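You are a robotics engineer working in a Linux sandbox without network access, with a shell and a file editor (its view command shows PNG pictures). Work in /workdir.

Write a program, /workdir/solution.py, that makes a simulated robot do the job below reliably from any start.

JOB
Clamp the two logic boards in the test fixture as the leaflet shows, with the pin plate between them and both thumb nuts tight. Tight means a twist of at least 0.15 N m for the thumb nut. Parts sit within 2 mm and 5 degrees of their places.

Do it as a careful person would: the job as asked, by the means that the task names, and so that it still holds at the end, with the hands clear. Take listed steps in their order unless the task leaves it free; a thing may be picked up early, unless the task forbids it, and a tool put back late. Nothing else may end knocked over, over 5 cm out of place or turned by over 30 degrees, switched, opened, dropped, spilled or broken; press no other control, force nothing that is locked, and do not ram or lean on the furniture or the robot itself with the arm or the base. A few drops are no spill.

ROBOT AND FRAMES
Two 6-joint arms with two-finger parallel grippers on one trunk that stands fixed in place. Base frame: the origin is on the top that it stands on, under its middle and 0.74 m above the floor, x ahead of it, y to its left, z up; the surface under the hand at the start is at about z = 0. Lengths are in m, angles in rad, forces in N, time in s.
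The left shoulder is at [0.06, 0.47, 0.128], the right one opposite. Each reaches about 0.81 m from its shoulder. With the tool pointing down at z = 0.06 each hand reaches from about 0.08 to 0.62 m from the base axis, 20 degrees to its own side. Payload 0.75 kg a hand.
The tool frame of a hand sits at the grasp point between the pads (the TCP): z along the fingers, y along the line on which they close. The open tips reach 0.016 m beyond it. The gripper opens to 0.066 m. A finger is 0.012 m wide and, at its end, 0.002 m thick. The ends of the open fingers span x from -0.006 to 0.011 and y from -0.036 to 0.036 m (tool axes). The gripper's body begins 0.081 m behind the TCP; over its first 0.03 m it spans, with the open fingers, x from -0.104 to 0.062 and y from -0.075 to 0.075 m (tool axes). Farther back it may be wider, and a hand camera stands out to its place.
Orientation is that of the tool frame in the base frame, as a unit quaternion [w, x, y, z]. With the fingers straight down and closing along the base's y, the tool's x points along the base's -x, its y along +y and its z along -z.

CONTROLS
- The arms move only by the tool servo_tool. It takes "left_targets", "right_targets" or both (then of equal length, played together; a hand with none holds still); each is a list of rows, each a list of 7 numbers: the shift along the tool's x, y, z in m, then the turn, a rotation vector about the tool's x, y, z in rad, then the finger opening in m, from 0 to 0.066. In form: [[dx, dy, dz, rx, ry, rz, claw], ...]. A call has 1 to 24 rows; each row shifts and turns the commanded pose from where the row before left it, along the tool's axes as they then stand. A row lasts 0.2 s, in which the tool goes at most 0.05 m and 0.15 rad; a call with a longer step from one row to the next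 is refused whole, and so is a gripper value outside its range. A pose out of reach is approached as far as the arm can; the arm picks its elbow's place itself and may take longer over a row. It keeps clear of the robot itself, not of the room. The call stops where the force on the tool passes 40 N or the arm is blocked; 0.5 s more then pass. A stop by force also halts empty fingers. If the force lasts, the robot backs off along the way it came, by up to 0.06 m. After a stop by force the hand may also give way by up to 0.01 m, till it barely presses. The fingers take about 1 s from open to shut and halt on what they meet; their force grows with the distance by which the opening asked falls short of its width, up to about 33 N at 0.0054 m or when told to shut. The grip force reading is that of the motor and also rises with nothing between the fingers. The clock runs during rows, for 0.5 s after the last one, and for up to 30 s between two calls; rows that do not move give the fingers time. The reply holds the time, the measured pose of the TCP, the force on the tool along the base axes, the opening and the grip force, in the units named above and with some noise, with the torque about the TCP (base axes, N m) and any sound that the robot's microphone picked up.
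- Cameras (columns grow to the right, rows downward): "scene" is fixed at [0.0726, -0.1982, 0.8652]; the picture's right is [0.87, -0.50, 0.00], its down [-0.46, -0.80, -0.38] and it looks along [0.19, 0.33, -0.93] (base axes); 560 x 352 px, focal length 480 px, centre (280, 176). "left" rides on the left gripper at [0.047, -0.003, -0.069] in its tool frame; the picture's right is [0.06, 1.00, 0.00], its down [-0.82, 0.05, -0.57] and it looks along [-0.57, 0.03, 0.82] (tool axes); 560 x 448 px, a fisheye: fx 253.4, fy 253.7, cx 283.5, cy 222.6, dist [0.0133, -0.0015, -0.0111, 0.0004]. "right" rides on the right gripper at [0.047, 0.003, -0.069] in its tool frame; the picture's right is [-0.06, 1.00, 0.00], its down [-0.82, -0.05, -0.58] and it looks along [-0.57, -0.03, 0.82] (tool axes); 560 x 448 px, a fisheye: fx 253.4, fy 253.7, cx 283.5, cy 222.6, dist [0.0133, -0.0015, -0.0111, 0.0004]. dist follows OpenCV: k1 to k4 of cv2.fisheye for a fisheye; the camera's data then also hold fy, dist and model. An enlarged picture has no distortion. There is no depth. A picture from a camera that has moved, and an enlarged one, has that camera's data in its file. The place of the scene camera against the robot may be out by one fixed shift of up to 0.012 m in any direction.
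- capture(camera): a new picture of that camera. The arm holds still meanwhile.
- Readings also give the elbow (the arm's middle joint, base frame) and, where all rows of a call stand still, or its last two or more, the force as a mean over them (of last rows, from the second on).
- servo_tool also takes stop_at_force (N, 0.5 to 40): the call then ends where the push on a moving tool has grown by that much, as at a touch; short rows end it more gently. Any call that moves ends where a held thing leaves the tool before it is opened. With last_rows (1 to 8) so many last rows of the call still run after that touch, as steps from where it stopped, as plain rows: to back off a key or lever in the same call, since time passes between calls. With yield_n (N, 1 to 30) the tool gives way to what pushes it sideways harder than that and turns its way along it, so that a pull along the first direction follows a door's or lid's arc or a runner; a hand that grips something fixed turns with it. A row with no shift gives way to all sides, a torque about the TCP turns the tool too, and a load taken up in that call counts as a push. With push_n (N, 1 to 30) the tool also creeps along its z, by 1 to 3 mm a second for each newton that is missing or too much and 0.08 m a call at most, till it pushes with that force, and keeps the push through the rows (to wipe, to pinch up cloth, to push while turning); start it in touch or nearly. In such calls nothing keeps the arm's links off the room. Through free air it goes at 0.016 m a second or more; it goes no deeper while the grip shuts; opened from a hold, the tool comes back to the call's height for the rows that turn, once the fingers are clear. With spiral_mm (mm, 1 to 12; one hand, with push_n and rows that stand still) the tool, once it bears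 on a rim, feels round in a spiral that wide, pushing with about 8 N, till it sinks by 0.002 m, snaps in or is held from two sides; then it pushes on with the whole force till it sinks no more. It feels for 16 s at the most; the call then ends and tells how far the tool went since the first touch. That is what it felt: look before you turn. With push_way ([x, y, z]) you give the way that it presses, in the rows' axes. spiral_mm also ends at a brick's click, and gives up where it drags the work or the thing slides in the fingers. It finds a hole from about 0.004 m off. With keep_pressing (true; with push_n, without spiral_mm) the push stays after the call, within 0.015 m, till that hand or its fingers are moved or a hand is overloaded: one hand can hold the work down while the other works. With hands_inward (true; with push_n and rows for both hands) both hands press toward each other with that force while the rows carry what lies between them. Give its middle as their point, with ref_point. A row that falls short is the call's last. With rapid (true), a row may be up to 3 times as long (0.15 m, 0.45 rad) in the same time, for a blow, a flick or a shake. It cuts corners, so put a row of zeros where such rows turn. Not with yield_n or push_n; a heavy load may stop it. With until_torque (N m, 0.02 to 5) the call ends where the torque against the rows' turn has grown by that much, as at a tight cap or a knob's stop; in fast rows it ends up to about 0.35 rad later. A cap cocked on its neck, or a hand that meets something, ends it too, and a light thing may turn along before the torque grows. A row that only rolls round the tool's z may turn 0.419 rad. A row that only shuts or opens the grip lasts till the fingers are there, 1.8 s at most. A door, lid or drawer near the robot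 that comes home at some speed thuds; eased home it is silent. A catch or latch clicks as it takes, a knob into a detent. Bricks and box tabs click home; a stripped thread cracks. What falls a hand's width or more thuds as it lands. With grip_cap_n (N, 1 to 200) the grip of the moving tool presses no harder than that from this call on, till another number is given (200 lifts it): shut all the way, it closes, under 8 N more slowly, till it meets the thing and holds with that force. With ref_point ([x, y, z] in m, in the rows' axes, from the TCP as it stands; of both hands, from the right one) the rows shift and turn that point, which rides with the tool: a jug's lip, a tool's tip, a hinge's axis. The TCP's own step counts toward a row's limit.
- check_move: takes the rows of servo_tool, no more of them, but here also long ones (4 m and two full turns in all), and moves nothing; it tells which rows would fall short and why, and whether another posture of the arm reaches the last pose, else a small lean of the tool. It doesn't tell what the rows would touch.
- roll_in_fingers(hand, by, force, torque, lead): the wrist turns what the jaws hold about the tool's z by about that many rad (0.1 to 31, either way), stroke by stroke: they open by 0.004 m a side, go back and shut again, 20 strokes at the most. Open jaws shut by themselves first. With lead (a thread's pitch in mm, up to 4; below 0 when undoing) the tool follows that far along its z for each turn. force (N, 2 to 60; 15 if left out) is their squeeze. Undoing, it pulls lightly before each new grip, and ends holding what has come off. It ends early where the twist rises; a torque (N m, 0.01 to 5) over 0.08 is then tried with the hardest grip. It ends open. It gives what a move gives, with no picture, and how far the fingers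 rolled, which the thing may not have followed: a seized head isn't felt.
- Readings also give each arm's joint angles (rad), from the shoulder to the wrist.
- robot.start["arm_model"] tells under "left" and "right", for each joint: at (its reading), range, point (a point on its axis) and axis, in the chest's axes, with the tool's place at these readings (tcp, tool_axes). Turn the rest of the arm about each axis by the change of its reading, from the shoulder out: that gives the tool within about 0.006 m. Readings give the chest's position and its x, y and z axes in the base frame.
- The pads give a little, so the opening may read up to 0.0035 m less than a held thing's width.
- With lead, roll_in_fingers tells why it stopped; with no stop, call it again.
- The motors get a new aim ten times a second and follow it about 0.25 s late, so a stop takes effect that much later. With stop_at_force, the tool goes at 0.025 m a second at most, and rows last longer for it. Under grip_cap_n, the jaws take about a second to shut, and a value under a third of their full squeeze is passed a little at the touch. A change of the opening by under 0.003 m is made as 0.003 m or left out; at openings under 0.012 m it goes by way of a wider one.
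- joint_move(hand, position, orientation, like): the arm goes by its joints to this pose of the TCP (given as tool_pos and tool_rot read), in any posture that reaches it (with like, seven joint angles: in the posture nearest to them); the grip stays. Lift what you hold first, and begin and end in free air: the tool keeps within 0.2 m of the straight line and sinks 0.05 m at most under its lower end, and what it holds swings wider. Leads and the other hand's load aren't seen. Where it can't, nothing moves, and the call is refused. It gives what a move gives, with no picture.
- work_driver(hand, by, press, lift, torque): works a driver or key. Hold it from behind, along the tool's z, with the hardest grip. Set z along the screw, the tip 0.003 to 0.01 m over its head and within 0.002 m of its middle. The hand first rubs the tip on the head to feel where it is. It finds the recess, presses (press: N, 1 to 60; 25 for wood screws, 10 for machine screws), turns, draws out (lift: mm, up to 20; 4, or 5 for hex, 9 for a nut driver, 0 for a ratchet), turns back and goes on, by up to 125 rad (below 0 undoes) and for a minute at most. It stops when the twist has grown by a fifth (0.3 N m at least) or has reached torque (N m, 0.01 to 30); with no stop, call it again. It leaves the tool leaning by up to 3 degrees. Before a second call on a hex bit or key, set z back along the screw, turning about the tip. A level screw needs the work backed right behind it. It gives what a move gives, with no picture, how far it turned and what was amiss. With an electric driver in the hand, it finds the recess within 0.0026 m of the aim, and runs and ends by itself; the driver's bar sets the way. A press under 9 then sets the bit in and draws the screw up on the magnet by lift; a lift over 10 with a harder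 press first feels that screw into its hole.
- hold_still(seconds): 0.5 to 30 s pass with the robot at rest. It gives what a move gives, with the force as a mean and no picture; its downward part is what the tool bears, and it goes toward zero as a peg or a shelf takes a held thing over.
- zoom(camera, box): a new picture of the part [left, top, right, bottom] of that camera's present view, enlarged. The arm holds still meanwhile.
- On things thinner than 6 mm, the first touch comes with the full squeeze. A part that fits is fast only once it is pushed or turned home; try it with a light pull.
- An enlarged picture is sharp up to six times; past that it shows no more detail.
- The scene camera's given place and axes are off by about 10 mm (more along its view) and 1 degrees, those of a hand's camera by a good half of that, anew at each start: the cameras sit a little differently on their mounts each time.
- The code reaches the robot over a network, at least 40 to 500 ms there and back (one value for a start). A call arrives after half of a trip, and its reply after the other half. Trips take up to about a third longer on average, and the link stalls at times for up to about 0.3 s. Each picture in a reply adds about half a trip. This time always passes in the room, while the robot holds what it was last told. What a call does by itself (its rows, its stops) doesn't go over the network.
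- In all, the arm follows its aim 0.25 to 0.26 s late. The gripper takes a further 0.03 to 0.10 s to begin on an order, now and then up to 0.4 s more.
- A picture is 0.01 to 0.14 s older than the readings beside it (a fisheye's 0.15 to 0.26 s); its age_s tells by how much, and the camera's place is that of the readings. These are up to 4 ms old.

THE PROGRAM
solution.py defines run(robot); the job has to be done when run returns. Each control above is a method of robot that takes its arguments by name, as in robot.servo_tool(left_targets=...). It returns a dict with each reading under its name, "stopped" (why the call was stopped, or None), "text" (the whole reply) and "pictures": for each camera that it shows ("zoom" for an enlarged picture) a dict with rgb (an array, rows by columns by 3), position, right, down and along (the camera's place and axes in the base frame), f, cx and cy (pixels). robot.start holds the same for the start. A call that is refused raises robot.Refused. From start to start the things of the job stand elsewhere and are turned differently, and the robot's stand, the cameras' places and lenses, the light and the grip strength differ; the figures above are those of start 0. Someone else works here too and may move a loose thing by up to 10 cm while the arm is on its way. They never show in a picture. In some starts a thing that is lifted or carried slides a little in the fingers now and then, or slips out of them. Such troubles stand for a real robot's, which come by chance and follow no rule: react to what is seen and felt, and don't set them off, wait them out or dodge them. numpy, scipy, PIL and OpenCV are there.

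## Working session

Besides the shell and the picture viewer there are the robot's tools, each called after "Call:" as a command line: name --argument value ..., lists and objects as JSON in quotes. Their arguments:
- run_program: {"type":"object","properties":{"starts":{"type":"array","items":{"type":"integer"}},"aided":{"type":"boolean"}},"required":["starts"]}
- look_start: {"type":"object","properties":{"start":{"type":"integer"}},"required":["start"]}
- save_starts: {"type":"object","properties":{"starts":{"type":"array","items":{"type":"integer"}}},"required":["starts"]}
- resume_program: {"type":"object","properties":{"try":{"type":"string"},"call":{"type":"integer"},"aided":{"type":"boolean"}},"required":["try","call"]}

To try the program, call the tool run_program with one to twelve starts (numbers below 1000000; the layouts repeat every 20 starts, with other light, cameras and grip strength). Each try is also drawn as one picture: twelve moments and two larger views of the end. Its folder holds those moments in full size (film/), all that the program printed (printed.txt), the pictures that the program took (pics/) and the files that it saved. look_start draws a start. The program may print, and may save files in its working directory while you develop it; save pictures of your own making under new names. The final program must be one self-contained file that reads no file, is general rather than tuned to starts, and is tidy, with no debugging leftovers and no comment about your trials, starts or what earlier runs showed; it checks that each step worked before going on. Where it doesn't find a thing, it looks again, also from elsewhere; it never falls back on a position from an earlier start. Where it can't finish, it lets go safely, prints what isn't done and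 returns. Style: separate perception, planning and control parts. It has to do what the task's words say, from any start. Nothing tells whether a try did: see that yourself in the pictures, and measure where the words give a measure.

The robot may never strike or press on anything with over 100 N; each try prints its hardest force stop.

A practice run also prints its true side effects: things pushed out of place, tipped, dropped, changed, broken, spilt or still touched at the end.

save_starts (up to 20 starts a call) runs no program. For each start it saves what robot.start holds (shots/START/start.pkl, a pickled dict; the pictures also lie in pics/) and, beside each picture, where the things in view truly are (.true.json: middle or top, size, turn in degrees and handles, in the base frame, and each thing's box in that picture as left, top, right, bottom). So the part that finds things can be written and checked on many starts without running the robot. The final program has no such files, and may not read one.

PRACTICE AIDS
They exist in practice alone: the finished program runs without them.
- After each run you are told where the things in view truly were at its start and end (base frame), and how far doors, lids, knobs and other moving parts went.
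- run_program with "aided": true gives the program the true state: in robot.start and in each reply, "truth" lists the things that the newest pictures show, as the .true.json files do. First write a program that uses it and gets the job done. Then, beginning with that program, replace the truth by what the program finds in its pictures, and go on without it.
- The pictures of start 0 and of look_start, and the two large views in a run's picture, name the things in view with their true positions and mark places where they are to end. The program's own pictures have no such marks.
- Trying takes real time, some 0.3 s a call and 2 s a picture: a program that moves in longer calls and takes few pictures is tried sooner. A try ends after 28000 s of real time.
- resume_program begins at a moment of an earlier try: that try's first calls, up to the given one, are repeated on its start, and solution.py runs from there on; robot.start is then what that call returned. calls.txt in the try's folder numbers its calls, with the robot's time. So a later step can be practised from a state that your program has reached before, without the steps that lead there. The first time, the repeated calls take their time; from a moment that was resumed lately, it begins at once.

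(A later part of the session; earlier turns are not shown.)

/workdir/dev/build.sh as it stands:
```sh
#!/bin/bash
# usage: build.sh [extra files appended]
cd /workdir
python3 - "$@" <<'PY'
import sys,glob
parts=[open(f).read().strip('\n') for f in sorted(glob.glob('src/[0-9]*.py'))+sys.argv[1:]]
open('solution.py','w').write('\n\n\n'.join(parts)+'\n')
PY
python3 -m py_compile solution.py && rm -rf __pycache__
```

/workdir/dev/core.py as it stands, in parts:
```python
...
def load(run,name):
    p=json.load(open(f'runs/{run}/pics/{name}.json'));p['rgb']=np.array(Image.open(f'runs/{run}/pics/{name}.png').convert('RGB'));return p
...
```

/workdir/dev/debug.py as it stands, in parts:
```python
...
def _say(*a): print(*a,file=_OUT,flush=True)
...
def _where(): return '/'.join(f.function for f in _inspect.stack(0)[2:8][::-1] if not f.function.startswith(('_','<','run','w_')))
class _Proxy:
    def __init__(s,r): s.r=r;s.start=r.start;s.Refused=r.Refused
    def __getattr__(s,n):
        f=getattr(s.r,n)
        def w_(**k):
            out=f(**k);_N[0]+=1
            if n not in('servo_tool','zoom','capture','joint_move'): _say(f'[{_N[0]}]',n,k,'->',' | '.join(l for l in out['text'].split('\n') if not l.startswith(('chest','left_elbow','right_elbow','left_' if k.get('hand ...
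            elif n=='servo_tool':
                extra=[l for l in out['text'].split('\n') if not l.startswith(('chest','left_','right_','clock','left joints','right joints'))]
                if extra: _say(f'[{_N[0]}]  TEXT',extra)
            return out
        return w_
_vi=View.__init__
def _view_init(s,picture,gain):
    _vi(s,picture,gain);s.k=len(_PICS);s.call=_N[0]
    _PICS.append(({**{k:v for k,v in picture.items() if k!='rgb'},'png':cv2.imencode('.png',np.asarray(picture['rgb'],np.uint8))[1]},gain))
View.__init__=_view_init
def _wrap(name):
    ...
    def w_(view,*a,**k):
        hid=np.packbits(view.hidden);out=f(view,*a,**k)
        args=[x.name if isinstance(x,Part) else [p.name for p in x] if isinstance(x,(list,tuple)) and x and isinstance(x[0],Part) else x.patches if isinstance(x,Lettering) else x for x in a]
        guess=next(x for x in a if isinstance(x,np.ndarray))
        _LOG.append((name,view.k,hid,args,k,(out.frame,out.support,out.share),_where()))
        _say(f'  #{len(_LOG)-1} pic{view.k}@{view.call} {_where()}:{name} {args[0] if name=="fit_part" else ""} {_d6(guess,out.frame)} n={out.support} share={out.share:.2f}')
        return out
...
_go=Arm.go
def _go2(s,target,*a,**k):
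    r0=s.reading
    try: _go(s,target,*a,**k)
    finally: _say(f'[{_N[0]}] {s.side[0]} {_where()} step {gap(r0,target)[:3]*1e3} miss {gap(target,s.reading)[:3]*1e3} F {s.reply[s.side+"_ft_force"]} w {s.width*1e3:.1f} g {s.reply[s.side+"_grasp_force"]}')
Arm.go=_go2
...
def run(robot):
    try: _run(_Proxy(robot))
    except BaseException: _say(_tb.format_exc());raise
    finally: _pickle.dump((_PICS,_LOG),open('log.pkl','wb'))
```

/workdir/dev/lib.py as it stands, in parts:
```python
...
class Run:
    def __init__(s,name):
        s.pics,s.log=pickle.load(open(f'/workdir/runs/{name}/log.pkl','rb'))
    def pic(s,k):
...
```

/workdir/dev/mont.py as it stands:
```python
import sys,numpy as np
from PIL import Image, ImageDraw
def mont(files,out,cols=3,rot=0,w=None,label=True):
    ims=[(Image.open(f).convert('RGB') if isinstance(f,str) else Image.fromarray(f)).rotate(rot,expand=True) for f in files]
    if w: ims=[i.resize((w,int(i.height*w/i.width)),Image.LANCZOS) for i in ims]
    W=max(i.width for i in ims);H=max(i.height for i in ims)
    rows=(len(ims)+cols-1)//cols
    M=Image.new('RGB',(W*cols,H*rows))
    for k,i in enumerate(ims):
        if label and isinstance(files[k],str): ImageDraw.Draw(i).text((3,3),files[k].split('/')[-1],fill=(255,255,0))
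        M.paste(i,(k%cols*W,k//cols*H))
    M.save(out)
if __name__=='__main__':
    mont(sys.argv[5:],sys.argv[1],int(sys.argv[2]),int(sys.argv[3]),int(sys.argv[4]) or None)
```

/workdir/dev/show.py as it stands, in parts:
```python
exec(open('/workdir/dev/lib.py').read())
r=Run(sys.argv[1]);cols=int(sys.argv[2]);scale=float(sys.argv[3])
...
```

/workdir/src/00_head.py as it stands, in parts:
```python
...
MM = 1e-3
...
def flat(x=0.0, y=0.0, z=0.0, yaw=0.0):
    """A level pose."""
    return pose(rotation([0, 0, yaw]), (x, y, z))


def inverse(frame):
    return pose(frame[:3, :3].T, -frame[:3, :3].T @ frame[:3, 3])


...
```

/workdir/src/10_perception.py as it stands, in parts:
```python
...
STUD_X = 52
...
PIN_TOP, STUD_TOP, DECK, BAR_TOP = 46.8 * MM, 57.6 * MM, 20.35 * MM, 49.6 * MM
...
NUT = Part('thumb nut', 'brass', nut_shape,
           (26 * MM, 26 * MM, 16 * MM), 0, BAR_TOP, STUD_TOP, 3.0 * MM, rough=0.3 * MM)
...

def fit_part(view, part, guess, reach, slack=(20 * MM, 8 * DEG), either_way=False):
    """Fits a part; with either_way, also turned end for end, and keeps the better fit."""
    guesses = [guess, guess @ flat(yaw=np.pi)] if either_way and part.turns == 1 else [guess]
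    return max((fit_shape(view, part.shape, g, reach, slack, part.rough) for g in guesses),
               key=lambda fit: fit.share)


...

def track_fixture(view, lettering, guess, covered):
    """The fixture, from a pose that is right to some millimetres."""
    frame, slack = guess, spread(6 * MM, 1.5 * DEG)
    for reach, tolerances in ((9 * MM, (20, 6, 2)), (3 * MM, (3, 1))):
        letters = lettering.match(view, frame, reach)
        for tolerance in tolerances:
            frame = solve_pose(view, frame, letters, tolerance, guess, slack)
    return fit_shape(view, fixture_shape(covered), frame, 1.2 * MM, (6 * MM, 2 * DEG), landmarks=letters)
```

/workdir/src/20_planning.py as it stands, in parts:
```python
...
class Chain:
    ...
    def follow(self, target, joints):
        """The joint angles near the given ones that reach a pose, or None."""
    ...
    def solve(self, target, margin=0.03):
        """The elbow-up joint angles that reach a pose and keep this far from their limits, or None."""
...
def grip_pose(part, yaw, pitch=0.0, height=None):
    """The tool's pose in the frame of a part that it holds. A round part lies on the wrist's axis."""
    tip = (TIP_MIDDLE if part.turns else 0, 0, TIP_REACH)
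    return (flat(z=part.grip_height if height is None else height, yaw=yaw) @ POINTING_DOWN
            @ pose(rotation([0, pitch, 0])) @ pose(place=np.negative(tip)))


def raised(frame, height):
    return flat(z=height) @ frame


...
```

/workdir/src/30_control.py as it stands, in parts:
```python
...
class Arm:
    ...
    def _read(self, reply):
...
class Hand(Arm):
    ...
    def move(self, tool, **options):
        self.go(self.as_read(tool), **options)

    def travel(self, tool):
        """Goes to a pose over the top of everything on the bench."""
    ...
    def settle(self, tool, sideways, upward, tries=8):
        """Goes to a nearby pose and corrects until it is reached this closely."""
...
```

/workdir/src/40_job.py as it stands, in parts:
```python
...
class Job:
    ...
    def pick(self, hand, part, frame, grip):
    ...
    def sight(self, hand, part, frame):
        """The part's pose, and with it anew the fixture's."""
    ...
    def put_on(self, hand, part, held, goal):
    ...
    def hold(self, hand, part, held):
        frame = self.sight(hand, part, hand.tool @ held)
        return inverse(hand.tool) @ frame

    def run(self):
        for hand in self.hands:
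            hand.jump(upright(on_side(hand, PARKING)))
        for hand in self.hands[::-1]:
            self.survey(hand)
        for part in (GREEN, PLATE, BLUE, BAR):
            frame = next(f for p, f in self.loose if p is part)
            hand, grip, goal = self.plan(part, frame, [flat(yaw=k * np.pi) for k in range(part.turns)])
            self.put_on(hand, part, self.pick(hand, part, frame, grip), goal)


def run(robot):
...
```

```bash
cd /workdir; sed -e 's/fit_part//; s/track_fixture/TF/; s/put_on/P/; s/hold\/sight/S/' runs/012_start1/trace.txt | cut -c1-190 | sed -n 24,175p
```

```text
[28] l pick/travel/move step [-20.2 143.2   2.1] miss [0.9 0.1 2.5] F [0.9, -2.8, 0.1] w 66.0 g 0.0
[29] l pick/travel/move step [ -0.9  -0.1 -43.6] miss [-2.3  0.9  1.4] F [0.8, 0.4, 1.5] w 66.0 g 0.0
  #14 pic19@31 pick/identify: green logic board [   1.7    0.1    5.4    0.2   -0.  -179.9] n=183 share=0.92
[32] l pick/settle/move step [  1.    3.1 -24.5] miss [-0.9 -0.9  0.8] F [0.0, -0.5, 1.3] w 43.9 g 0.1
  #15 pic20@33 pick/refit: green logic board [ 0.1  0.3 -0.4  0.1 -0.   0.1] n=182 share=0.92
[34] l pick/settle/move step [  1.1   0.7 -12.8] miss [-0.2  0.3  1.5] F [1.0, -0.6, 0.3] w 43.9 g 0.1
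[35] l pick/settle/move step [ 0.2 -0.3 -1.5] miss [ 0.4 -1.1  0.5] F [0.2, -0.8, 1.1] w 43.9 g 0.1
[36] l pick/settle/move step [-0.4  1.1 -0.5] miss [ 0.4 -1.   0.3] F [-0.3, 0.4, 0.3] w 43.9 g 0.0
[37] l pick/settle/move step [-0.4  1.  -0.3] miss [ 0.3 -0.6  0.2] F [-1.1, 0.1, 0.0] w 43.9 g 0.0
[38] l pick/settle/move step [-0.3  0.6 -0.2] miss [-0.1  0.4 -0. ] F [-0.3, -0.3, -0.4] w 43.9 g 0.0
  #16 pic21@39 pick/refit: green logic board [ 0.3  0.2  0.1  0.1 -0.1  0. ] n=183 share=0.92
[40] l opening (0,) -> 29.0 g 27.6
  #17 pic22@41 pick/refit: green logic board [-0.  -0.7  0.4 -1.4 -0.  -0.2] n=169 share=0.95
[42] l pick/move step [ 0.  0. 15.] miss [0.8 1.2 1.6] F [0.2, 0.1, -2.4] w 29.0 g 28.0
  #18 pic23@43 pick/refit: green logic board [-0.  -0.   0.  -0.1  0.1  0. ] n=164 share=0.93
[44] l P/travel/move step [ 0.   0.  59.5] miss [-0.2  1.3  0.6] F [0.3, -0.2, -1.9] w 29.0 g 28.2
[45] l P/travel/move step [  20.2 -151.3   -0.6] miss [-1.4  0.9 -2.7] F [-0.6, 3.6, 0.1] w 29.0 g 27.8
[46] l P/travel/move step [  1.4  -0.9 -17.9] miss [ 0.2  1.1 -3. ] F [0.0, 0.1, 0.8] w 29.0 g 27.8
  #19 pic24@47 P/S: green logic board [-0.2  0.   0.3  0.   0.3  0. ] n=157 share=0.89
  #20 pic24@47 P/S:TF  [ 0.5  0.5 -0.2 -0.1 -0.1  0.2] n=122 share=0.95
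  == green logic board in fixture [-1.8 -0.4 60.3] tilt [0.7 0.1] yaw -0.3 | fixture [202.2 -25.8  10.1] -88.4 lean [ 1.8 -2.1  0. ] | in hand [ 2.9  0.1 11.4]
[48] l P/settle/move step [ 0.4 -1.6 -7.5] miss [-0.8  0.3 -3.2] F [-0.5, -0.1, 1.0] w 29.0 g 27.7
[49] l P/settle/move step [ 0.8 -0.3  3.2] miss [ 0.7  0.7 -3.1] F [0.4, -0.6, -1.5] w 29.0 g 27.9
[50] l P/settle/move step [-0.7 -0.7  3.1] miss [ 0.8  0.  -4.2] F [0.5, -3.6, 0.0] w 29.0 g 28.4
[51] l P/settle/move step [-0.8 -0.   4.2] miss [ 0.4  0.7 -2.7] F [0.2, -1.0, -1.2] w 29.0 g 28.3
[52] l P/settle/move step [-0.4 -0.7  2.7] miss [ 0.3 -0.5  0.8] F [0.8, -4.2, -1.0] w 29.0 g 27.6
[53] l P/settle/move step [-0.3  0.5 -0.8] miss [-0.6  2.4 -3.9] F [0.4, -3.2, -0.8] w 29.0 g 28.1
[54] l P/settle/move step [ 0.6 -2.4  3.9] miss [-0.2  0.3  1.6] F [-0.1, 2.7, -1.4] w 29.0 g 28.4
[55] l P/settle/move step [ 0.2 -0.3 -1.6] miss [ 0.2 -1.6  0.4] F [-1.0, 2.0, 0.4] w 29.0 g 28.0
  #21 pic25@56 P/S: green logic board [-0.1  0.   0.1 -0.   0.  -0.1] n=154 share=0.88
  #22 pic25@56 P/S:TF  [-0.3  0.1  0.2  0.1  0.  -0. ] n=129 share=0.94
  == green logic board in fixture [ 1.8  0.2 53.1] tilt [-0.5  0.2] yaw -0.2 | fixture [202.2 -25.6  10.2] -88.4 lean [ 1.7 -2.   0. ] | in hand [ 3.   0.1 11.3]
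[57] l P/settle/move step [-0.3  1.7 -3.8] miss [-0.2 -0.2 -1.8] F [-0.7, -0.1, 0.9] w 29.0 g 27.8
[58] l P/settle/move step [0.2 0.2 1.8] miss [-0.7  0.8 -3.2] F [1.9, -3.1, -0.4] w 29.0 g 27.3
[59] l P/settle/move step [ 0.7 -0.8  3.2] miss [ 0.3 -1.5  0.7] F [0.0, 0.1, -1.9] w 29.0 g 27.4
[60] l P/settle/move step [-0.3  1.5 -0.7] miss [ 0.6 -0.6  0.2] F [2.7, -4.6, 0.4] w 29.0 g 28.6
[61] l P/settle/move step [-0.6  0.6 -0.2] miss [1.1 0.6 0. ] F [2.2, -4.6, -0.9] w 29.0 g 28.5
[62] l P/settle/move step [-1.1 -0.6 -0. ] miss [-0.1  0.7 -0.9] F [-0.7, 2.7, -0.2] w 29.0 g 27.2
[63] l P/settle/move step [ 0.1 -0.7  0.9] miss [-0.2  0.5 -0.6] F [-1.2, 4.1, 0.2] w 29.0 g 27.8
[64] l P/settle/move step [ 0.2 -0.5  0.6] miss [-0.3 -0.1 -1.1] F [-0.6, 3.2, 0.6] w 29.0 g 28.3
  #23 pic26@65 P/S: green logic board [ 0.1 -0.  -0.1  0.1 -0.1  0. ] n=156 share=0.88
  #24 pic26@65 P/S:TF  [ 0.2 -0.2  0.3 -0.1  0.   0. ] n=150 share=0.92
  == green logic board in fixture [-0.1 -0.4 47.8] tilt [0.2 0.1] yaw -0.0 | fixture [202.2 -25.8  10.5] -88.4 lean [ 1.7 -2.1  0. ] | in hand [ 2.9  0.1 11.3]
[66] l P/move step [ 0.4 -0.  -2.5] miss [ 0.4  0.6 -0.2] F [0.8, -3.1, 0.2] w 29.0 g 28.3
  #25 pic27@67 P/S: green logic board [ 0.  -0.  -0.1 -0.1 -0.1 -0. ] n=161 share=0.91
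  #26 pic27@67 P/S:TF  [-0.  -0.2 -0.1  0.1 -0.   0. ] n=130 share=0.94
  == green logic board in fixture [-0.5  0.8 45.1] tilt [0.1 0.1] yaw 0.1 | fixture [201.9 -25.7  10.5] -88.3 lean [ 1.8 -2.   0. ] | in hand [ 2.9  0.1 11.4]
[68] l P/move step [-0.8 -0.5 -2.3] miss [-0.8 -0.9  2.1] F [0.5, -0.2, 1.2] w 29.0 g 28.0
  #27 pic28@69 P/S: green logic board [-0.1  0.   0.1  0.   0.1  0. ] n=160 share=0.91
  #28 pic28@69 P/S:TF  [ 0.4 -0.1 -0.  -0.1 -0.   0. ] n=148 share=0.93
  == green logic board in fixture [ 0.4 -0.8 45.1] tilt [0.1 0. ] yaw 0.1 | fixture [201.9 -26.2  10.4] -88.3 lean [ 1.8 -2.   0. ] | in hand [ 2.9  0.1 11.3]
[70] l P/move step [  0.8   0.4 -16.1] miss [-0.1 -0.1  0.7] F [0.4, -1.2, 0.9] w 29.0 g 27.7
  #29 pic29@71 P/S: green logic board [ 0.  -0.  -0.   0.1 -0.1 -0. ] n=149 share=0.84
  #30 pic29@71 P/S:TF  [-0.1  0.1 -0.3  0.1  0.   0.1] n=116 share=0.97
  == green logic board in fixture [ 0.2 -0.1 29.9] tilt [-0.2 -0.2] yaw 0.1 | fixture [201.8 -26.1  10.1] -88.2 lean [ 1.8 -1.9  0. ] | in hand [ 2.9  0.1 11.3]
[72] l opening (0.04,) -> 39.8 g 0.0
[73] l P/move step [ 0.  0. 25.] miss [-0.1  0.6  0.5] F [0.1, -0.4, -1.6] w 39.8 g 0.1
[74] l opening (0.066,) -> 66.0 g 0.1
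  #31 pic30@75 P/sight: green logic board [-0.1 -0.1  0.8 -0.2  0.3 -0. ] n=166 share=0.84
  #32 pic30@75 P/sight:TF  [-0.4 -0.1  0.5 -0.1 -0.  -0.2] n=201 share=0.99
  == green logic board in fixture [ 0.3 -0.1 28.3] tilt [0.3 0.1] yaw 0.1 | fixture [201.9 -25.7  10.6] -88.4 lean [ 1.8 -2.1  0. ] | in hand [ 3.2 -0.4 39.6]
[76] l pick/use/travel/move step [ 0.   0.  27.1] miss [-0.5  1.7 -0.4] F [1.0, -0.5, -1.4] w 66.0 g 0.0
[77] l pick/use/travel/move step [139.  357.3 144.8] miss [-1.7  1.   5.6] F [0.2, -0.6, -1.2] w 66.0 g 0.1
[78] r pick/travel/move step [-162.8  158.1 -156.1] miss [-1.2  0.1  1. ] F [-0.8, -1.4, 0.9] w 66.0 g 0.1
[79] r pick/travel/move step [  1.2  -0.1 -35.9] miss [-0.9 -0.  -0.1] F [1.2, 0.6, 0.5] w 66.0 g 0.0
  #33 pic32@81 pick/identify: pin plate [ 0.8 -0.2  1.1  0.   0.1 -0.1] n=186 share=0.99
[82] r pick/settle/move step [  1.2  -0.7 -24.8] miss [ 0.3 -0.9  1.1] F [-0.1, -0.7, 0.1] w 52.0 g 0.0
  #34 pic33@83 pick/refit: pin plate [ 0.5 -0.6 -1.  -0.3  0.   0.4] n=188 share=1.00
[84] r pick/settle/move step [ -0.6   0.2 -16.1] miss [ 0.6  0.7 -1.2] F [-0.2, 0.4, 1.9] w 52.0 g 0.0
[85] r pick/settle/move step [-0.6 -0.7  1.2] miss [0.4 1.7 0.7] F [-0.2, 0.1, -2.4] w 52.0 g 0.0
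[86] r pick/settle/move step [-0.4 -1.7 -0.7] miss [ 0.5  0.2 -0.9] F [0.3, -0.7, -0.5] w 52.0 g 0.1
[87] r pick/settle/move step [-0.5 -0.2  0.9] miss [-0.2 -0.   1.1] F [0.5, 0.7, -1.6] w 52.0 g 0.2
[88] r pick/settle/move step [ 0.2  0.  -1.1] miss [0.3 0.7 0.8] F [-0.6, -0.5, 0.5] w 52.0 g 0.1
[89] r pick/settle/move step [-0.3 -0.7 -0.8] miss [0.4 0.1 0.2] F [-0.7, -0.4, 1.1] w 52.0 g 0.1
  #35 pic34@90 pick/refit: pin plate [ 0.   0.1  0.7 -0.2  0.3 -0.2] n=187 share=0.99
[91] r opening (0,) -> 36.8 g 27.7
  #36 pic35@92 pick/refit: pin plate [ 0.  -0.1  0.1  0.4 -0.1 -0.3] n=167 share=1.00
[93] r pick/move step [ 0.  0. 15.] miss [-0.2 -1.7 -0.7] F [-0.4, 0.5, -1.7] w 36.8 g 28.5
  #37 pic36@94 pick/refit: pin plate [ 0.   0.  -0.   0.1  0.   0. ] n=168 share=1.00
[95] r P/travel/move step [ 0.   0.  60.4] miss [0.8 0.  0.2] F [1.0, 0.2, -2.3] w 36.8 g 27.8
[96] r P/travel/move step [ 33.4 149.3  -0.2] miss [ 0.4 -3.3 -2.9] F [-1.8, -3.4, -1.6] w 36.8 g 28.3
[97] r P/travel/move step [ -0.4   3.3 -17.9] miss [-1.3 -1.1 -1.4] F [0.3, 0.3, 1.8] w 36.8 g 27.8
  #38 pic37@98 P/S: pin plate [ 0.1  0.   0.   0.1  0.1 -0. ] n=165 share=0.99
  #39 pic37@98 P/S:TF  [ 1.3 -0.3 -0.1  0.  -0.2 -0. ] n=92 share=0.92
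  == pin plate in fixture [ 0.1 -1.1 61.6] tilt [-0.2  0.1] yaw 0.1 | fixture [210.6 -31.1   3.9] -87.3 lean [ 2.3  2.2 -0. ] | in hand [ 3.7  0.  11.4]
[99] r P/settle/move step [ 1.1  0.1 -8.8] miss [-1.2 -0.9 -0.4] F [0.5, 0.4, 0.9] w 36.8 g 27.8
[100] r P/settle/move step [1.2 0.9 0.4] miss [-0.7 -0.1 -1. ] F [-1.3, -2.7, -0.9] w 36.8 g 27.6
[101] r P/settle/move step [0.7 0.1 1. ] miss [ 0.3 -0.2  0.3] F [0.5, 1.3, -1.7] w 36.8 g 28.1
  #40 pic38@102 P/S: pin plate [-0.  -0.   0.   0.1 -0.1  0. ] n=167 share=1.00
  #41 pic38@102 P/S:TF  [ 0.1  0.1  0.3 -0.1  0.   0.1] n=92 share=0.89
  == pin plate in fixture [ 0.1  0.  52.8] tilt [-0.3 -0.1] yaw -0.2 | fixture [210.9 -31.3   4.2] -87.3 lean [ 2.3  2.1 -0. ] | in hand [ 3.7  0.1 11.4]
[103] r P/settle/move step [-0.   0.  -3.5] miss [0.6 0.4 0.7] F [0.5, 1.1, 0.9] w 36.8 g 27.5
[104] r P/settle/move step [-0.6 -0.4 -0.7] miss [-0.1 -0.4 -2.3] F [-0.6, -3.9, -0.5] w 36.8 g 27.7
[105] r P/settle/move step [0.1 0.4 2.3] miss [-0.4  0.4 -2.5] F [1.1, 4.3, -1.2] w 36.8 g 28.0
[106] r P/settle/move step [ 0.4 -0.4  2.5] miss [-0.1 -0.7 -2.4] F [0.7, 3.4, -2.6] w 36.8 g 27.4
[107] r P/settle/move step [0.1 0.7 2.4] miss [ 0.8 -0.4 -1.4] F [0.1, 1.5, -1.1] w 36.8 g 28.2
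[108] r P/settle/move step [-0.8  0.4  1.4] miss [ 0.2 -1.  -0.5] F [0.6, 1.7, -1.2] w 36.8 g 27.9
[109] r P/settle/move step [-0.2  1.   0.5] miss [ 0.  -0.9 -0.2] F [-0.5, -1.1, -0.6] w 36.8 g 27.9
[110] r P/settle/move step [-0.   0.9  0.2] miss [ 0.6  1.4 -0. ] F [-1.1, -0.8, -0.6] w 36.8 g 28.1
  #42 pic39@111 P/S: pin plate [-0.  -0.   0.   0.  -0.1 -0. ] n=166 share=0.99
  #43 pic39@111 P/S:TF  [ 0.  -0.2 -0.3  0.  -0.1  0. ] n=119 share=0.92
  == pin plate in fixture [-1.4  1.  49.6] tilt [ 0.3 -0.1] yaw 0.0 | fixture [210.6 -31.3   3.9] -87.2 lean [ 2.4  2.1 -0. ] | in hand [ 3.7  0.1 11.3]
[112] r P/move step [-0.9 -1.4 -4.3] miss [-0.1 -0.4 -0.7] F [-0.1, 0.7, -0.1] w 36.8 g 27.8
  #44 pic40@113 P/S: pin plate [ 0.  0.  0. -0. -0.  0.] n=165 share=0.99
  #45 pic40@113 P/S:TF  [ 0.2 -0.1 -0.1  0.   0.   0. ] n=114 share=0.94
  == pin plate in fixture [ 0.2  0.  44.7] tilt [0.1 0.1] yaw -0.1 | fixture [210.5 -31.5   3.8] -87.2 lean [ 2.4  2.1 -0. ] | in hand [ 3.7  0.1 11.3]
[114] r P/move step [-0.   0.2 -1.9] miss [-0.3 -0.4  0.2] F [0.0, 0.2, 0.2] w 36.8 g 28.3
  #46 pic41@115 P/S: pin plate [ 0.  -0.  -0.  -0.1  0.1 -0. ] n=166 share=0.99
  #47 pic41@115 P/S:TF  [-0.   0.1  0.3 -0.   0.  -0.1] n=118 share=0.96
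  == pin plate in fixture [ 0.4 -0.4 42.7] tilt [0.1 0.1] yaw -0.1 | fixture [210.6 -31.5   4.1] -87.3 lean [ 2.4  2.1 -0. ] | in hand [ 3.7  0.1 11.4]
[116] r P/move step [ 0.4  0.4 -9.9] miss [-0.5 -0.1 -0.1] F [-0.9, -0.7, 1.4] w 36.8 g 28.3
  #48 pic42@117 P/S: pin plate [-0.1 -0.   0.  -0.1 -0.1  0. ] n=137 share=0.82
  #49 pic42@117 P/S:TF  [ 0.  -0.1 -0.   0.  -0.   0.2] n=126 share=0.97
  == pin plate in fixture [ 0.  -0.3 32.7] tilt [-0.   0.1] yaw -0.1 | fixture [210.4 -31.5   4.1] -87.1 lean [ 2.4  2.2 -0. ] | in hand [ 3.6  0.1 11.3]
[118] r opening (0.048,) -> 47.8 g 0.1
[119] r P/move step [ 0.  0. 25.] miss [-0.4 -0.5 -1.2] F [0.4, 0.1, -2.1] w 47.8 g 0.1
[120] r opening (0.066,) -> 66.0 g 0.0
  #50 pic43@121 P/sight: pin plate [-0.4 -0.1  0.2  0.2 -0.1 -0.2] n=155 share=0.82
  #51 pic43@121 P/sight:TF  [-0.5  0.   0.2 -0.1  0.1 -0.2] n=170 share=0.98
  == pin plate in fixture [-0.  -0.2 31.8] tilt [-0.2 -0.3] yaw -0.0 | fixture [210.6 -31.2   4.3] -87.3 lean [ 2.3  2.  -0. ] | in hand [ 2.3 -0.4 37.1]
[122] r pick/travel/move step [ 0.   0.  26.2] miss [0.6 0.8 0.4] F [-0.1, 0.1, -2.1] w 66.0 g 0.1
[123] r pick/travel/move step [  63.7 -150.1   -0.4] miss [ 1.2 -0.1  4.7] F [1.3, 2.4, -1.2] w 66.0 g 0.1
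[124] r pick/travel/move step [ -1.2   0.1 -40.6] miss [-1.5 -0.9  0.6] F [-0.2, 0.7, 1.1] w 66.0 g 0.0
  #52 pic45@126 pick/identify: blue logic board [ 1.  -0.1  2.7 -0.1  1.3 -0.1] n=184 share=0.94
[127] r pick/settle/move step [ -0.9  -1.3 -26.2] miss [-0.5  1.1  0.7] F [-0.1, 0.7, 0.4] w 43.9 g 0.2
  #53 pic46@128 pick/refit: blue logic board [ 0.   0.2 -0.4 -0.1  0.6  0.2] n=186 share=0.94
[129] r pick/settle/move step [  0.6  -0.9 -12.7] miss [0.4 1.2 0.9] F [-0.4, 0.9, 1.5] w 43.9 g 0.0
[130] r pick/settle/move step [-0.4 -1.2 -0.9] miss [-0.3  0.3  0.5] F [-0.4, 1.3, -0.1] w 43.9 g 0.1
  #54 pic47@131 pick/refit: blue logic board [ 0.1 -0.1  0.3  0.1  0.   0. ] n=197 share=0.99
[132] r opening (0,) -> 29.0 g 28.0
  #55 pic48@133 pick/refit: blue logic board [ 0.2 -0.4  0.3 -1.3 -0.  -0.3] n=168 share=0.96
[134] r pick/move step [ 0.  0. 15.] miss [-0.4 -0.2 -0.2] F [-0.1, 0.1, -2.2] w 29.0 g 27.4
  #56 pic49@135 pick/refit: blue logic board [ 0.  0.  0. -0. -0. -0.] n=166 share=0.94
[136] r P/travel/move step [ 0.   0.  58.4] miss [0.2 0.  2.3] F [-0.5, -0.3, -2.2] w 29.0 g 27.8
[138] r P/travel/move step [-61.3 154.   -2.3] miss [ 0.8 -0.8 -1. ] F [-1.2, -3.1, -1.4] w 29.0 g 27.5
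[139] r P/travel/move step [ -0.8   0.8 -18.5] miss [-0.2 -1.  -0.5] F [-0.5, -0.2, 1.4] w 29.0 g 28.0
  #57 pic50@140 P/S: blue logic board [ 0.1  0.1 -3.3  1.9  0.2 -0.2] n=163 share=0.91
  #58 pic50@140 P/S:TF  [ 0.2  0.5 -0.9  0.2 -0.1 -0.1] n=127 share=0.93
  == blue logic board in fixture [ 1.1 -0.4 59.9] tilt [ 0.1 -1.7] yaw -0.0 | fixture [210.9 -31.3   3.3] -87.4 lean [ 2.4  2.2 -0. ] | in hand [ 4.8  0.  16. ]
[141] r P/settle/move step [ 0.8  1.2 -7.1] miss [ 1.5 -2.3 -1.3] F [-1.7, -2.8, 0.2] w 29.0 g 27.5
[142] r P/settle/move step [-1.5  2.3  1.3] miss [-0.1  1.2  0.8] F [-0.3, -0.5, -0.5] w 29.0 g 27.1
[143] r P/settle/move step [ 0.1 -1.2 -0.8] miss [-0.8  0.8 -0.3] F [0.4, 3.2, -0.6] w 29.0 g 28.1
[144] r P/settle/move step [ 0.8 -0.8  0.3] miss [ 0.7 -0.6 -0.2] F [0.0, 1.8, 0.0] w 29.0 g 28.0
[145] r P/settle/move step [-0.7  0.6  0.2] miss [-0.4 -0.3 -0.3] F [0.1, 2.1, -0.7] w 29.0 g 27.6
[146] r P/settle/move step [0.4 0.3 0.3] miss [-0.3  0.4 -0.2] F [-0.4, -0.8, 0.0] w 29.0 g 27.9
[147] r P/settle/move step [ 0.3 -0.4  0.2] miss [0.5 0.4 0.1] F [0.3, -1.4, 0.4] w 29.0 g 27.9
[148] r P/settle/move step [-0.5 -0.4 -0.1] miss [0.1 0.5 0. ] F [0.3, 1.7, -0.7] w 29.0 g 27.8
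  #59 pic51@149 P/S: blue logic board [-0.  -0.   0.1  0.   0.  -0. ] n=165 share=0.92
  #60 pic51@149 P/S:TF  [ 0.  -0.5  0.8 -0.1 -0.   0. ] n=126 share=0.97
  == blue logic board in fixture [-0.6  0.5 52.1] tilt [ 0.1 -0.3] yaw -0.1 | fixture [210.5 -31.3   4.1] -87.3 lean [ 2.4  2.1 -0. ] | in hand [ 4.8  0.  16. ]
[150] r P/settle/move step [-0.4 -0.6 -2.8] miss [-1.   0.1 -1.1] F [0.3, 1.1, 0.8] w 29.0 g 27.9
[151] r P/settle/move step [ 1.  -0.1  1.1] miss [ 0.1 -0.2 -1.4] F [0.8, 3.6, -1.2] w 29.0 g 28.6
```

View /workdir/runs/012_start1/film.png

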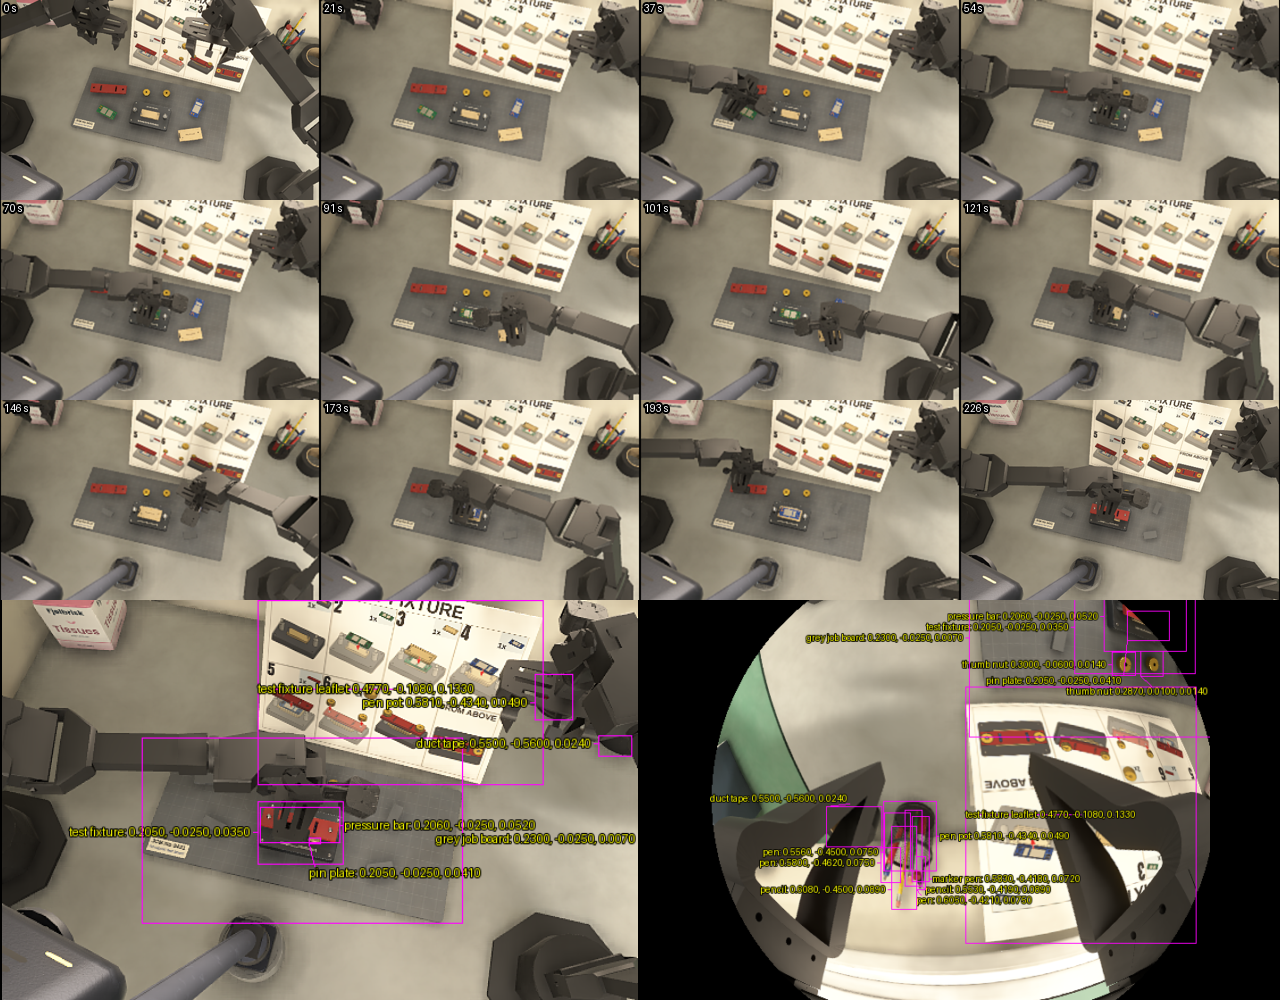

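```bash
cd /workdir; sed -e 's/fit_part//; s/track_fixture/TF/; s/put_on/P/; s/hold\/sight/S/' runs/012_start1/trace.txt | cut -c1-150 | tail -22 | grep -v '#'; python3 - <<'EOF'
s=open('dev/debug.py').read()
i=s.index("class _Proxy");j=s.index("_vi=View")
s=s[:i]+'''_REPLAY=None
_CALLS=[];_MOVES=[]
def _pack(r): return {**{k:v for k,v in r.items() if k not in('pictures','truth')},'pictures':{c:{**{k:v for k,v in p.items() if k!='rgb'},'png':cv2.imencode('.png',np.asarray(p['rgb'],np.uint8))[1]} for c,p in r.get('pictures',{}).items()}}
def _unpack(r): return {**r,'pictures':{c:{**p,'rgb':cv2.imdecode(p['png'],1)} for c,p in r['pictures'].items()}}
class _Proxy:
    def __init__(s,r):
        s.r=r;s.Refused=r.Refused;s.old=[]
        if _REPLAY:
            calls=_pickle.load(open(f'/workdir/runs/{_REPLAY[0]}/log.pkl','rb'))[2];s.start=_unpack(calls[0][2]);s.old=calls[1:_REPLAY[1]+1]
        else: s.start=r.start
        _CALLS.append(('start',{},_pack(s.start)))
    def __getattr__(s,n):
        def w_(**k):
            if s.old:
                e=s.old.pop(0);assert e[0]==n,(e[0],n,_N[0]);out=_unpack(e[2])
                if not s.old: _say('=========== live')
            else:
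                try: out=getattr(s.r,n)(**k)
                except s.Refused as e: _say('REFUSED',n,e);raise
            _N[0]+=1;_CALLS.append((n,k,_pack(out)))
            extra=[l for l in out['text'].split('\\n') if not l.startswith(('chest','left_','right_','clock','left joints','right joints'))]
            if n not in('servo_tool','zoom','capture','joint_move'):
                h=k.get('hand','left');_say(f'[{_N[0]}]',n,k,'->',extra,[out.get(h+x) for x in('_tool_pos','_ft_force','_moment','_grip_width','_joint angles')],out.get('clock'))
            elif n in('servo_tool','joint_move') and extra: _say(f'[{_N[0]}]  TEXT',extra)
            return out
        return w_
'''+s[j:]
s=s.replace("""    _PICS.append(({**{k:v for k,v in picture.items() if k!='rgb'},'png':cv2.imencode('.png',np.asarray(picture['rgb'],np.uint8))[1]},gain))""",
"""    ps=_CALLS[-1][2]['pictures'];_PICS.append((next((p for p in ps.values() if np.array_equal(p['position'],picture['position'])),None),gain))""")
s=s.replace("[p.name for p in x] if isinstance(x,(list,tuple)) and x and isinstance(x[0],Part) else","[p.name for p in x] if isinstance(x,(list,tuple)) and x and isinstance(x[0],Part) else list(x) if isinstance(x,list) else")
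s=s.replace("_pickle.dump((_PICS,_LOG),","_pickle.dump((_PICS,_LOG,_CALLS,_MOVES),")
s=s.replace("""    r0=s.reading
    try: _go(s,target,*a,**k)
""","""    r0=s.reading;q0=s.joints
    try:
        _go(s,target,*a,**k);_MOVES.append((s.side,_where(),q0,s.chain.solve(target),s.chain.follow(s.command,s.joints),s.joints,np.hypot(*(s.reading[:2,3]-s.chain.shoulder[:2])),s.reading,target))
""")
open('dev/debug.py','w').write(s)
s=open('dev/lib.py').read()
s=s.replace("s.pics,s.log=pickle","s.pics,s.log,s.calls,s.moves=pickle")
open('dev/lib.py','w').write(s)
s=open('src/40_job.py').read()
s=s.replace('''            self.put_on(hand, part, self.pick(hand, part, frame, grip), goal)
''','''            self.put_on(hand, part, self.pick(hand, part, frame, grip), goal)
        self.nuts()
''')
s=s.replace('''    def run(self):''','''    def nuts(self):
        hand = self.hands[1]
        frame = min((f for p, f in self.loose if p is NUT), key=lambda f: f[1, 3])
        frame = flat(*frame[:3, 3])
        grip = grip_pose(NUT, np.pi)
        held = self.pick(hand, NUT, frame, grip)
        goal = flat(x=STUD_X * MM, yaw=-np.pi / 2)

        def tool_at(height):
            return hand.fixture @ raised(goal, height) @ inverse(held)
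        hand.travel(tool_at(STUD_TOP + 16 * MM))
        for height in (6 * MM, 2.5 * MM):
            held = self.hold(hand, NUT, held)
            hand.settle(tool_at(STUD_TOP + height), 0.5 * MM, 2.0 * MM)
        held = self.hold(hand, NUT, held)
        for height in (-1.5 * MM, -3 * MM, -5 * MM):
            hand.move(tool_at(STUD_TOP + height), stride=4 * MM, learn=False)
            held = self.hold(hand, NUT, held)
        for k in range(4):
            hand._read(hand.robot.roll_in_fingers(hand=hand.side, by=2 * np.pi, lead=1.0, torque=0.25))
            hand.command = hand.reading
            frame = self.sight(hand, NUT, hand.fixture @ flat(x=STUD_X * MM, z=(inverse(hand.fixture) @ hand.tool @ held)[2, 3]))

    def run(self):''')
open('src/40_job.py','w').write(s)
EOF
dev/build.sh dev/debug.py
```

```text
[197] l P/settle/move step [ 0.3 -1.1  2.4] miss [-0.   0.   0.7] F [-1.4, 2.1, -0.5] w 31.3 g 28.3
  == pressure bar in fixture [-0.3  0.4 59.7] tilt [0.2 0.7] yaw -0.1 | fixture [200.6 -26.   11.7] -88.6 lean [ 1.8 -0.8 -0. ] | in hand [ 3.4  0.1 1
[199] l P/move step [-0.6 -0.3 -3.6] miss [ 0.2  1.  -0.8] F [1.4, -4.4, -1.1] w 31.3 g 28.3
  == pressure bar in fixture [-1.  -0.1 56.9] tilt [-0.3 -1.1] yaw -0.2 | fixture [201.3 -26.   10.1] -88.3 lean [ 1.6 -1.7  0. ] | in hand [ 3.4  0.1
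[201] l P/move step [ 0.5 -1.1 -3.3] miss [ 1.1 -0.   2.8] F [-0.2, 4.7, -1.7] w 31.3 g 28.3
  == pressure bar in fixture [-0.1 -0.1 56.5] tilt [-0.4 -0.5] yaw -0.2 | fixture [202.7 -26.2  10. ] -88.4 lean [ 1.6 -2.3  0. ] | in hand [ 3.3  0.1
[203] l P/move step [  0.3  -0.2 -13.9] miss [-0.2  0.2 -0.1] F [-0.5, 1.2, 1.6] w 31.3 g 28.4
  == pressure bar in fixture [-0.1  0.5 42. ] tilt [0.4 0.1] yaw -0.0 | fixture [201.9 -26.2  10.5] -88.4 lean [ 1.6 -2.1  0. ] | in hand [ 3.4  0.1 1
[205] l opening (0.042,) -> 42.1 g 0.2
[206] l P/move step [ 0.  0. 25.] miss [ 0.6 -1.1 -1.1] F [0.5, -0.9, -0.8] w 42.1 g 0.0
[207] l opening (0.066,) -> 66.0 g 0.1
  == pressure bar in fixture [ 0.   0.5 41.3] tilt [ 0.  -0.2] yaw 0.0 | fixture [202.3 -25.6  10.8] -88.5 lean [ 1.7 -2.1  0. ] | in hand [ 5.3 -1.1 
```

Call:
run_program --starts '[1]'

```text
start 1: the program ran to its end; ended at 342 s after 240 calls; force stops 0; side effects: fx bar is still touched; fx nut1 is still touched; picture: runs/013_start1/film.png
truly, at the start (base frame, m): green logic board middle [0.185, 0.125, 0.016], turned -104.0 degrees; pin plate middle [0.172, -0.17, 0.017], turned -69.0 degrees; blue logic board middle [0.272, -0.175, 0.016], turned -12.0 degrees; pressure bar middle [0.27, 0.145, 0.018], turned -81.0 degrees; thumb nut middle [0.287, 0.01, 0.014], turned 124.0 degrees; thumb nut middle [0.3, -0.06, 0.014], turned 90.0 degrees; test fixture leaflet middle [0.477, -0.108, 0.133], turned -92.0 degrees; test fixture middle [0.205, -0.025, 0.035], turned -90.0 degrees; grey job board middle [0.23, -0.025, 0.007], turned -90.0 degrees; pencil middle [0.553, -0.419, 0.089], turned -29.0 degrees; pen middle [0.556, -0.45, 0.075], turned 29.0 degrees; marker pen middle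 [0.583, -0.418, 0.072], turned 17.0 degrees; pen middle [0.605, -0.421, 0.075], turned -152.0 degrees
truly, at the end (base frame, m): green logic board middle [0.205, -0.025, 0.036], turned -90.0 degrees; pin plate middle [0.205, -0.025, 0.041], turned -90.0 degrees; blue logic board middle [0.205, -0.025, 0.045], turned -90.0 degrees; pressure bar middle [0.204, -0.025, 0.052], turned -90.0 degrees; thumb nut middle [0.287, 0.01, 0.014], turned 124.0 degrees; thumb nut middle [0.205, -0.077, 0.067], turned 29.0 degrees; test fixture middle [0.205, -0.025, 0.035], turned -90.0 degrees; grey job board middle [0.23, -0.025, 0.007], turned -90.0 degrees; test fixture leaflet middle [0.477, -0.108, 0.133], turned -92.0 degrees; tissue box middle [0.55, 0.505, 0.085], turned -82.0 degrees
```

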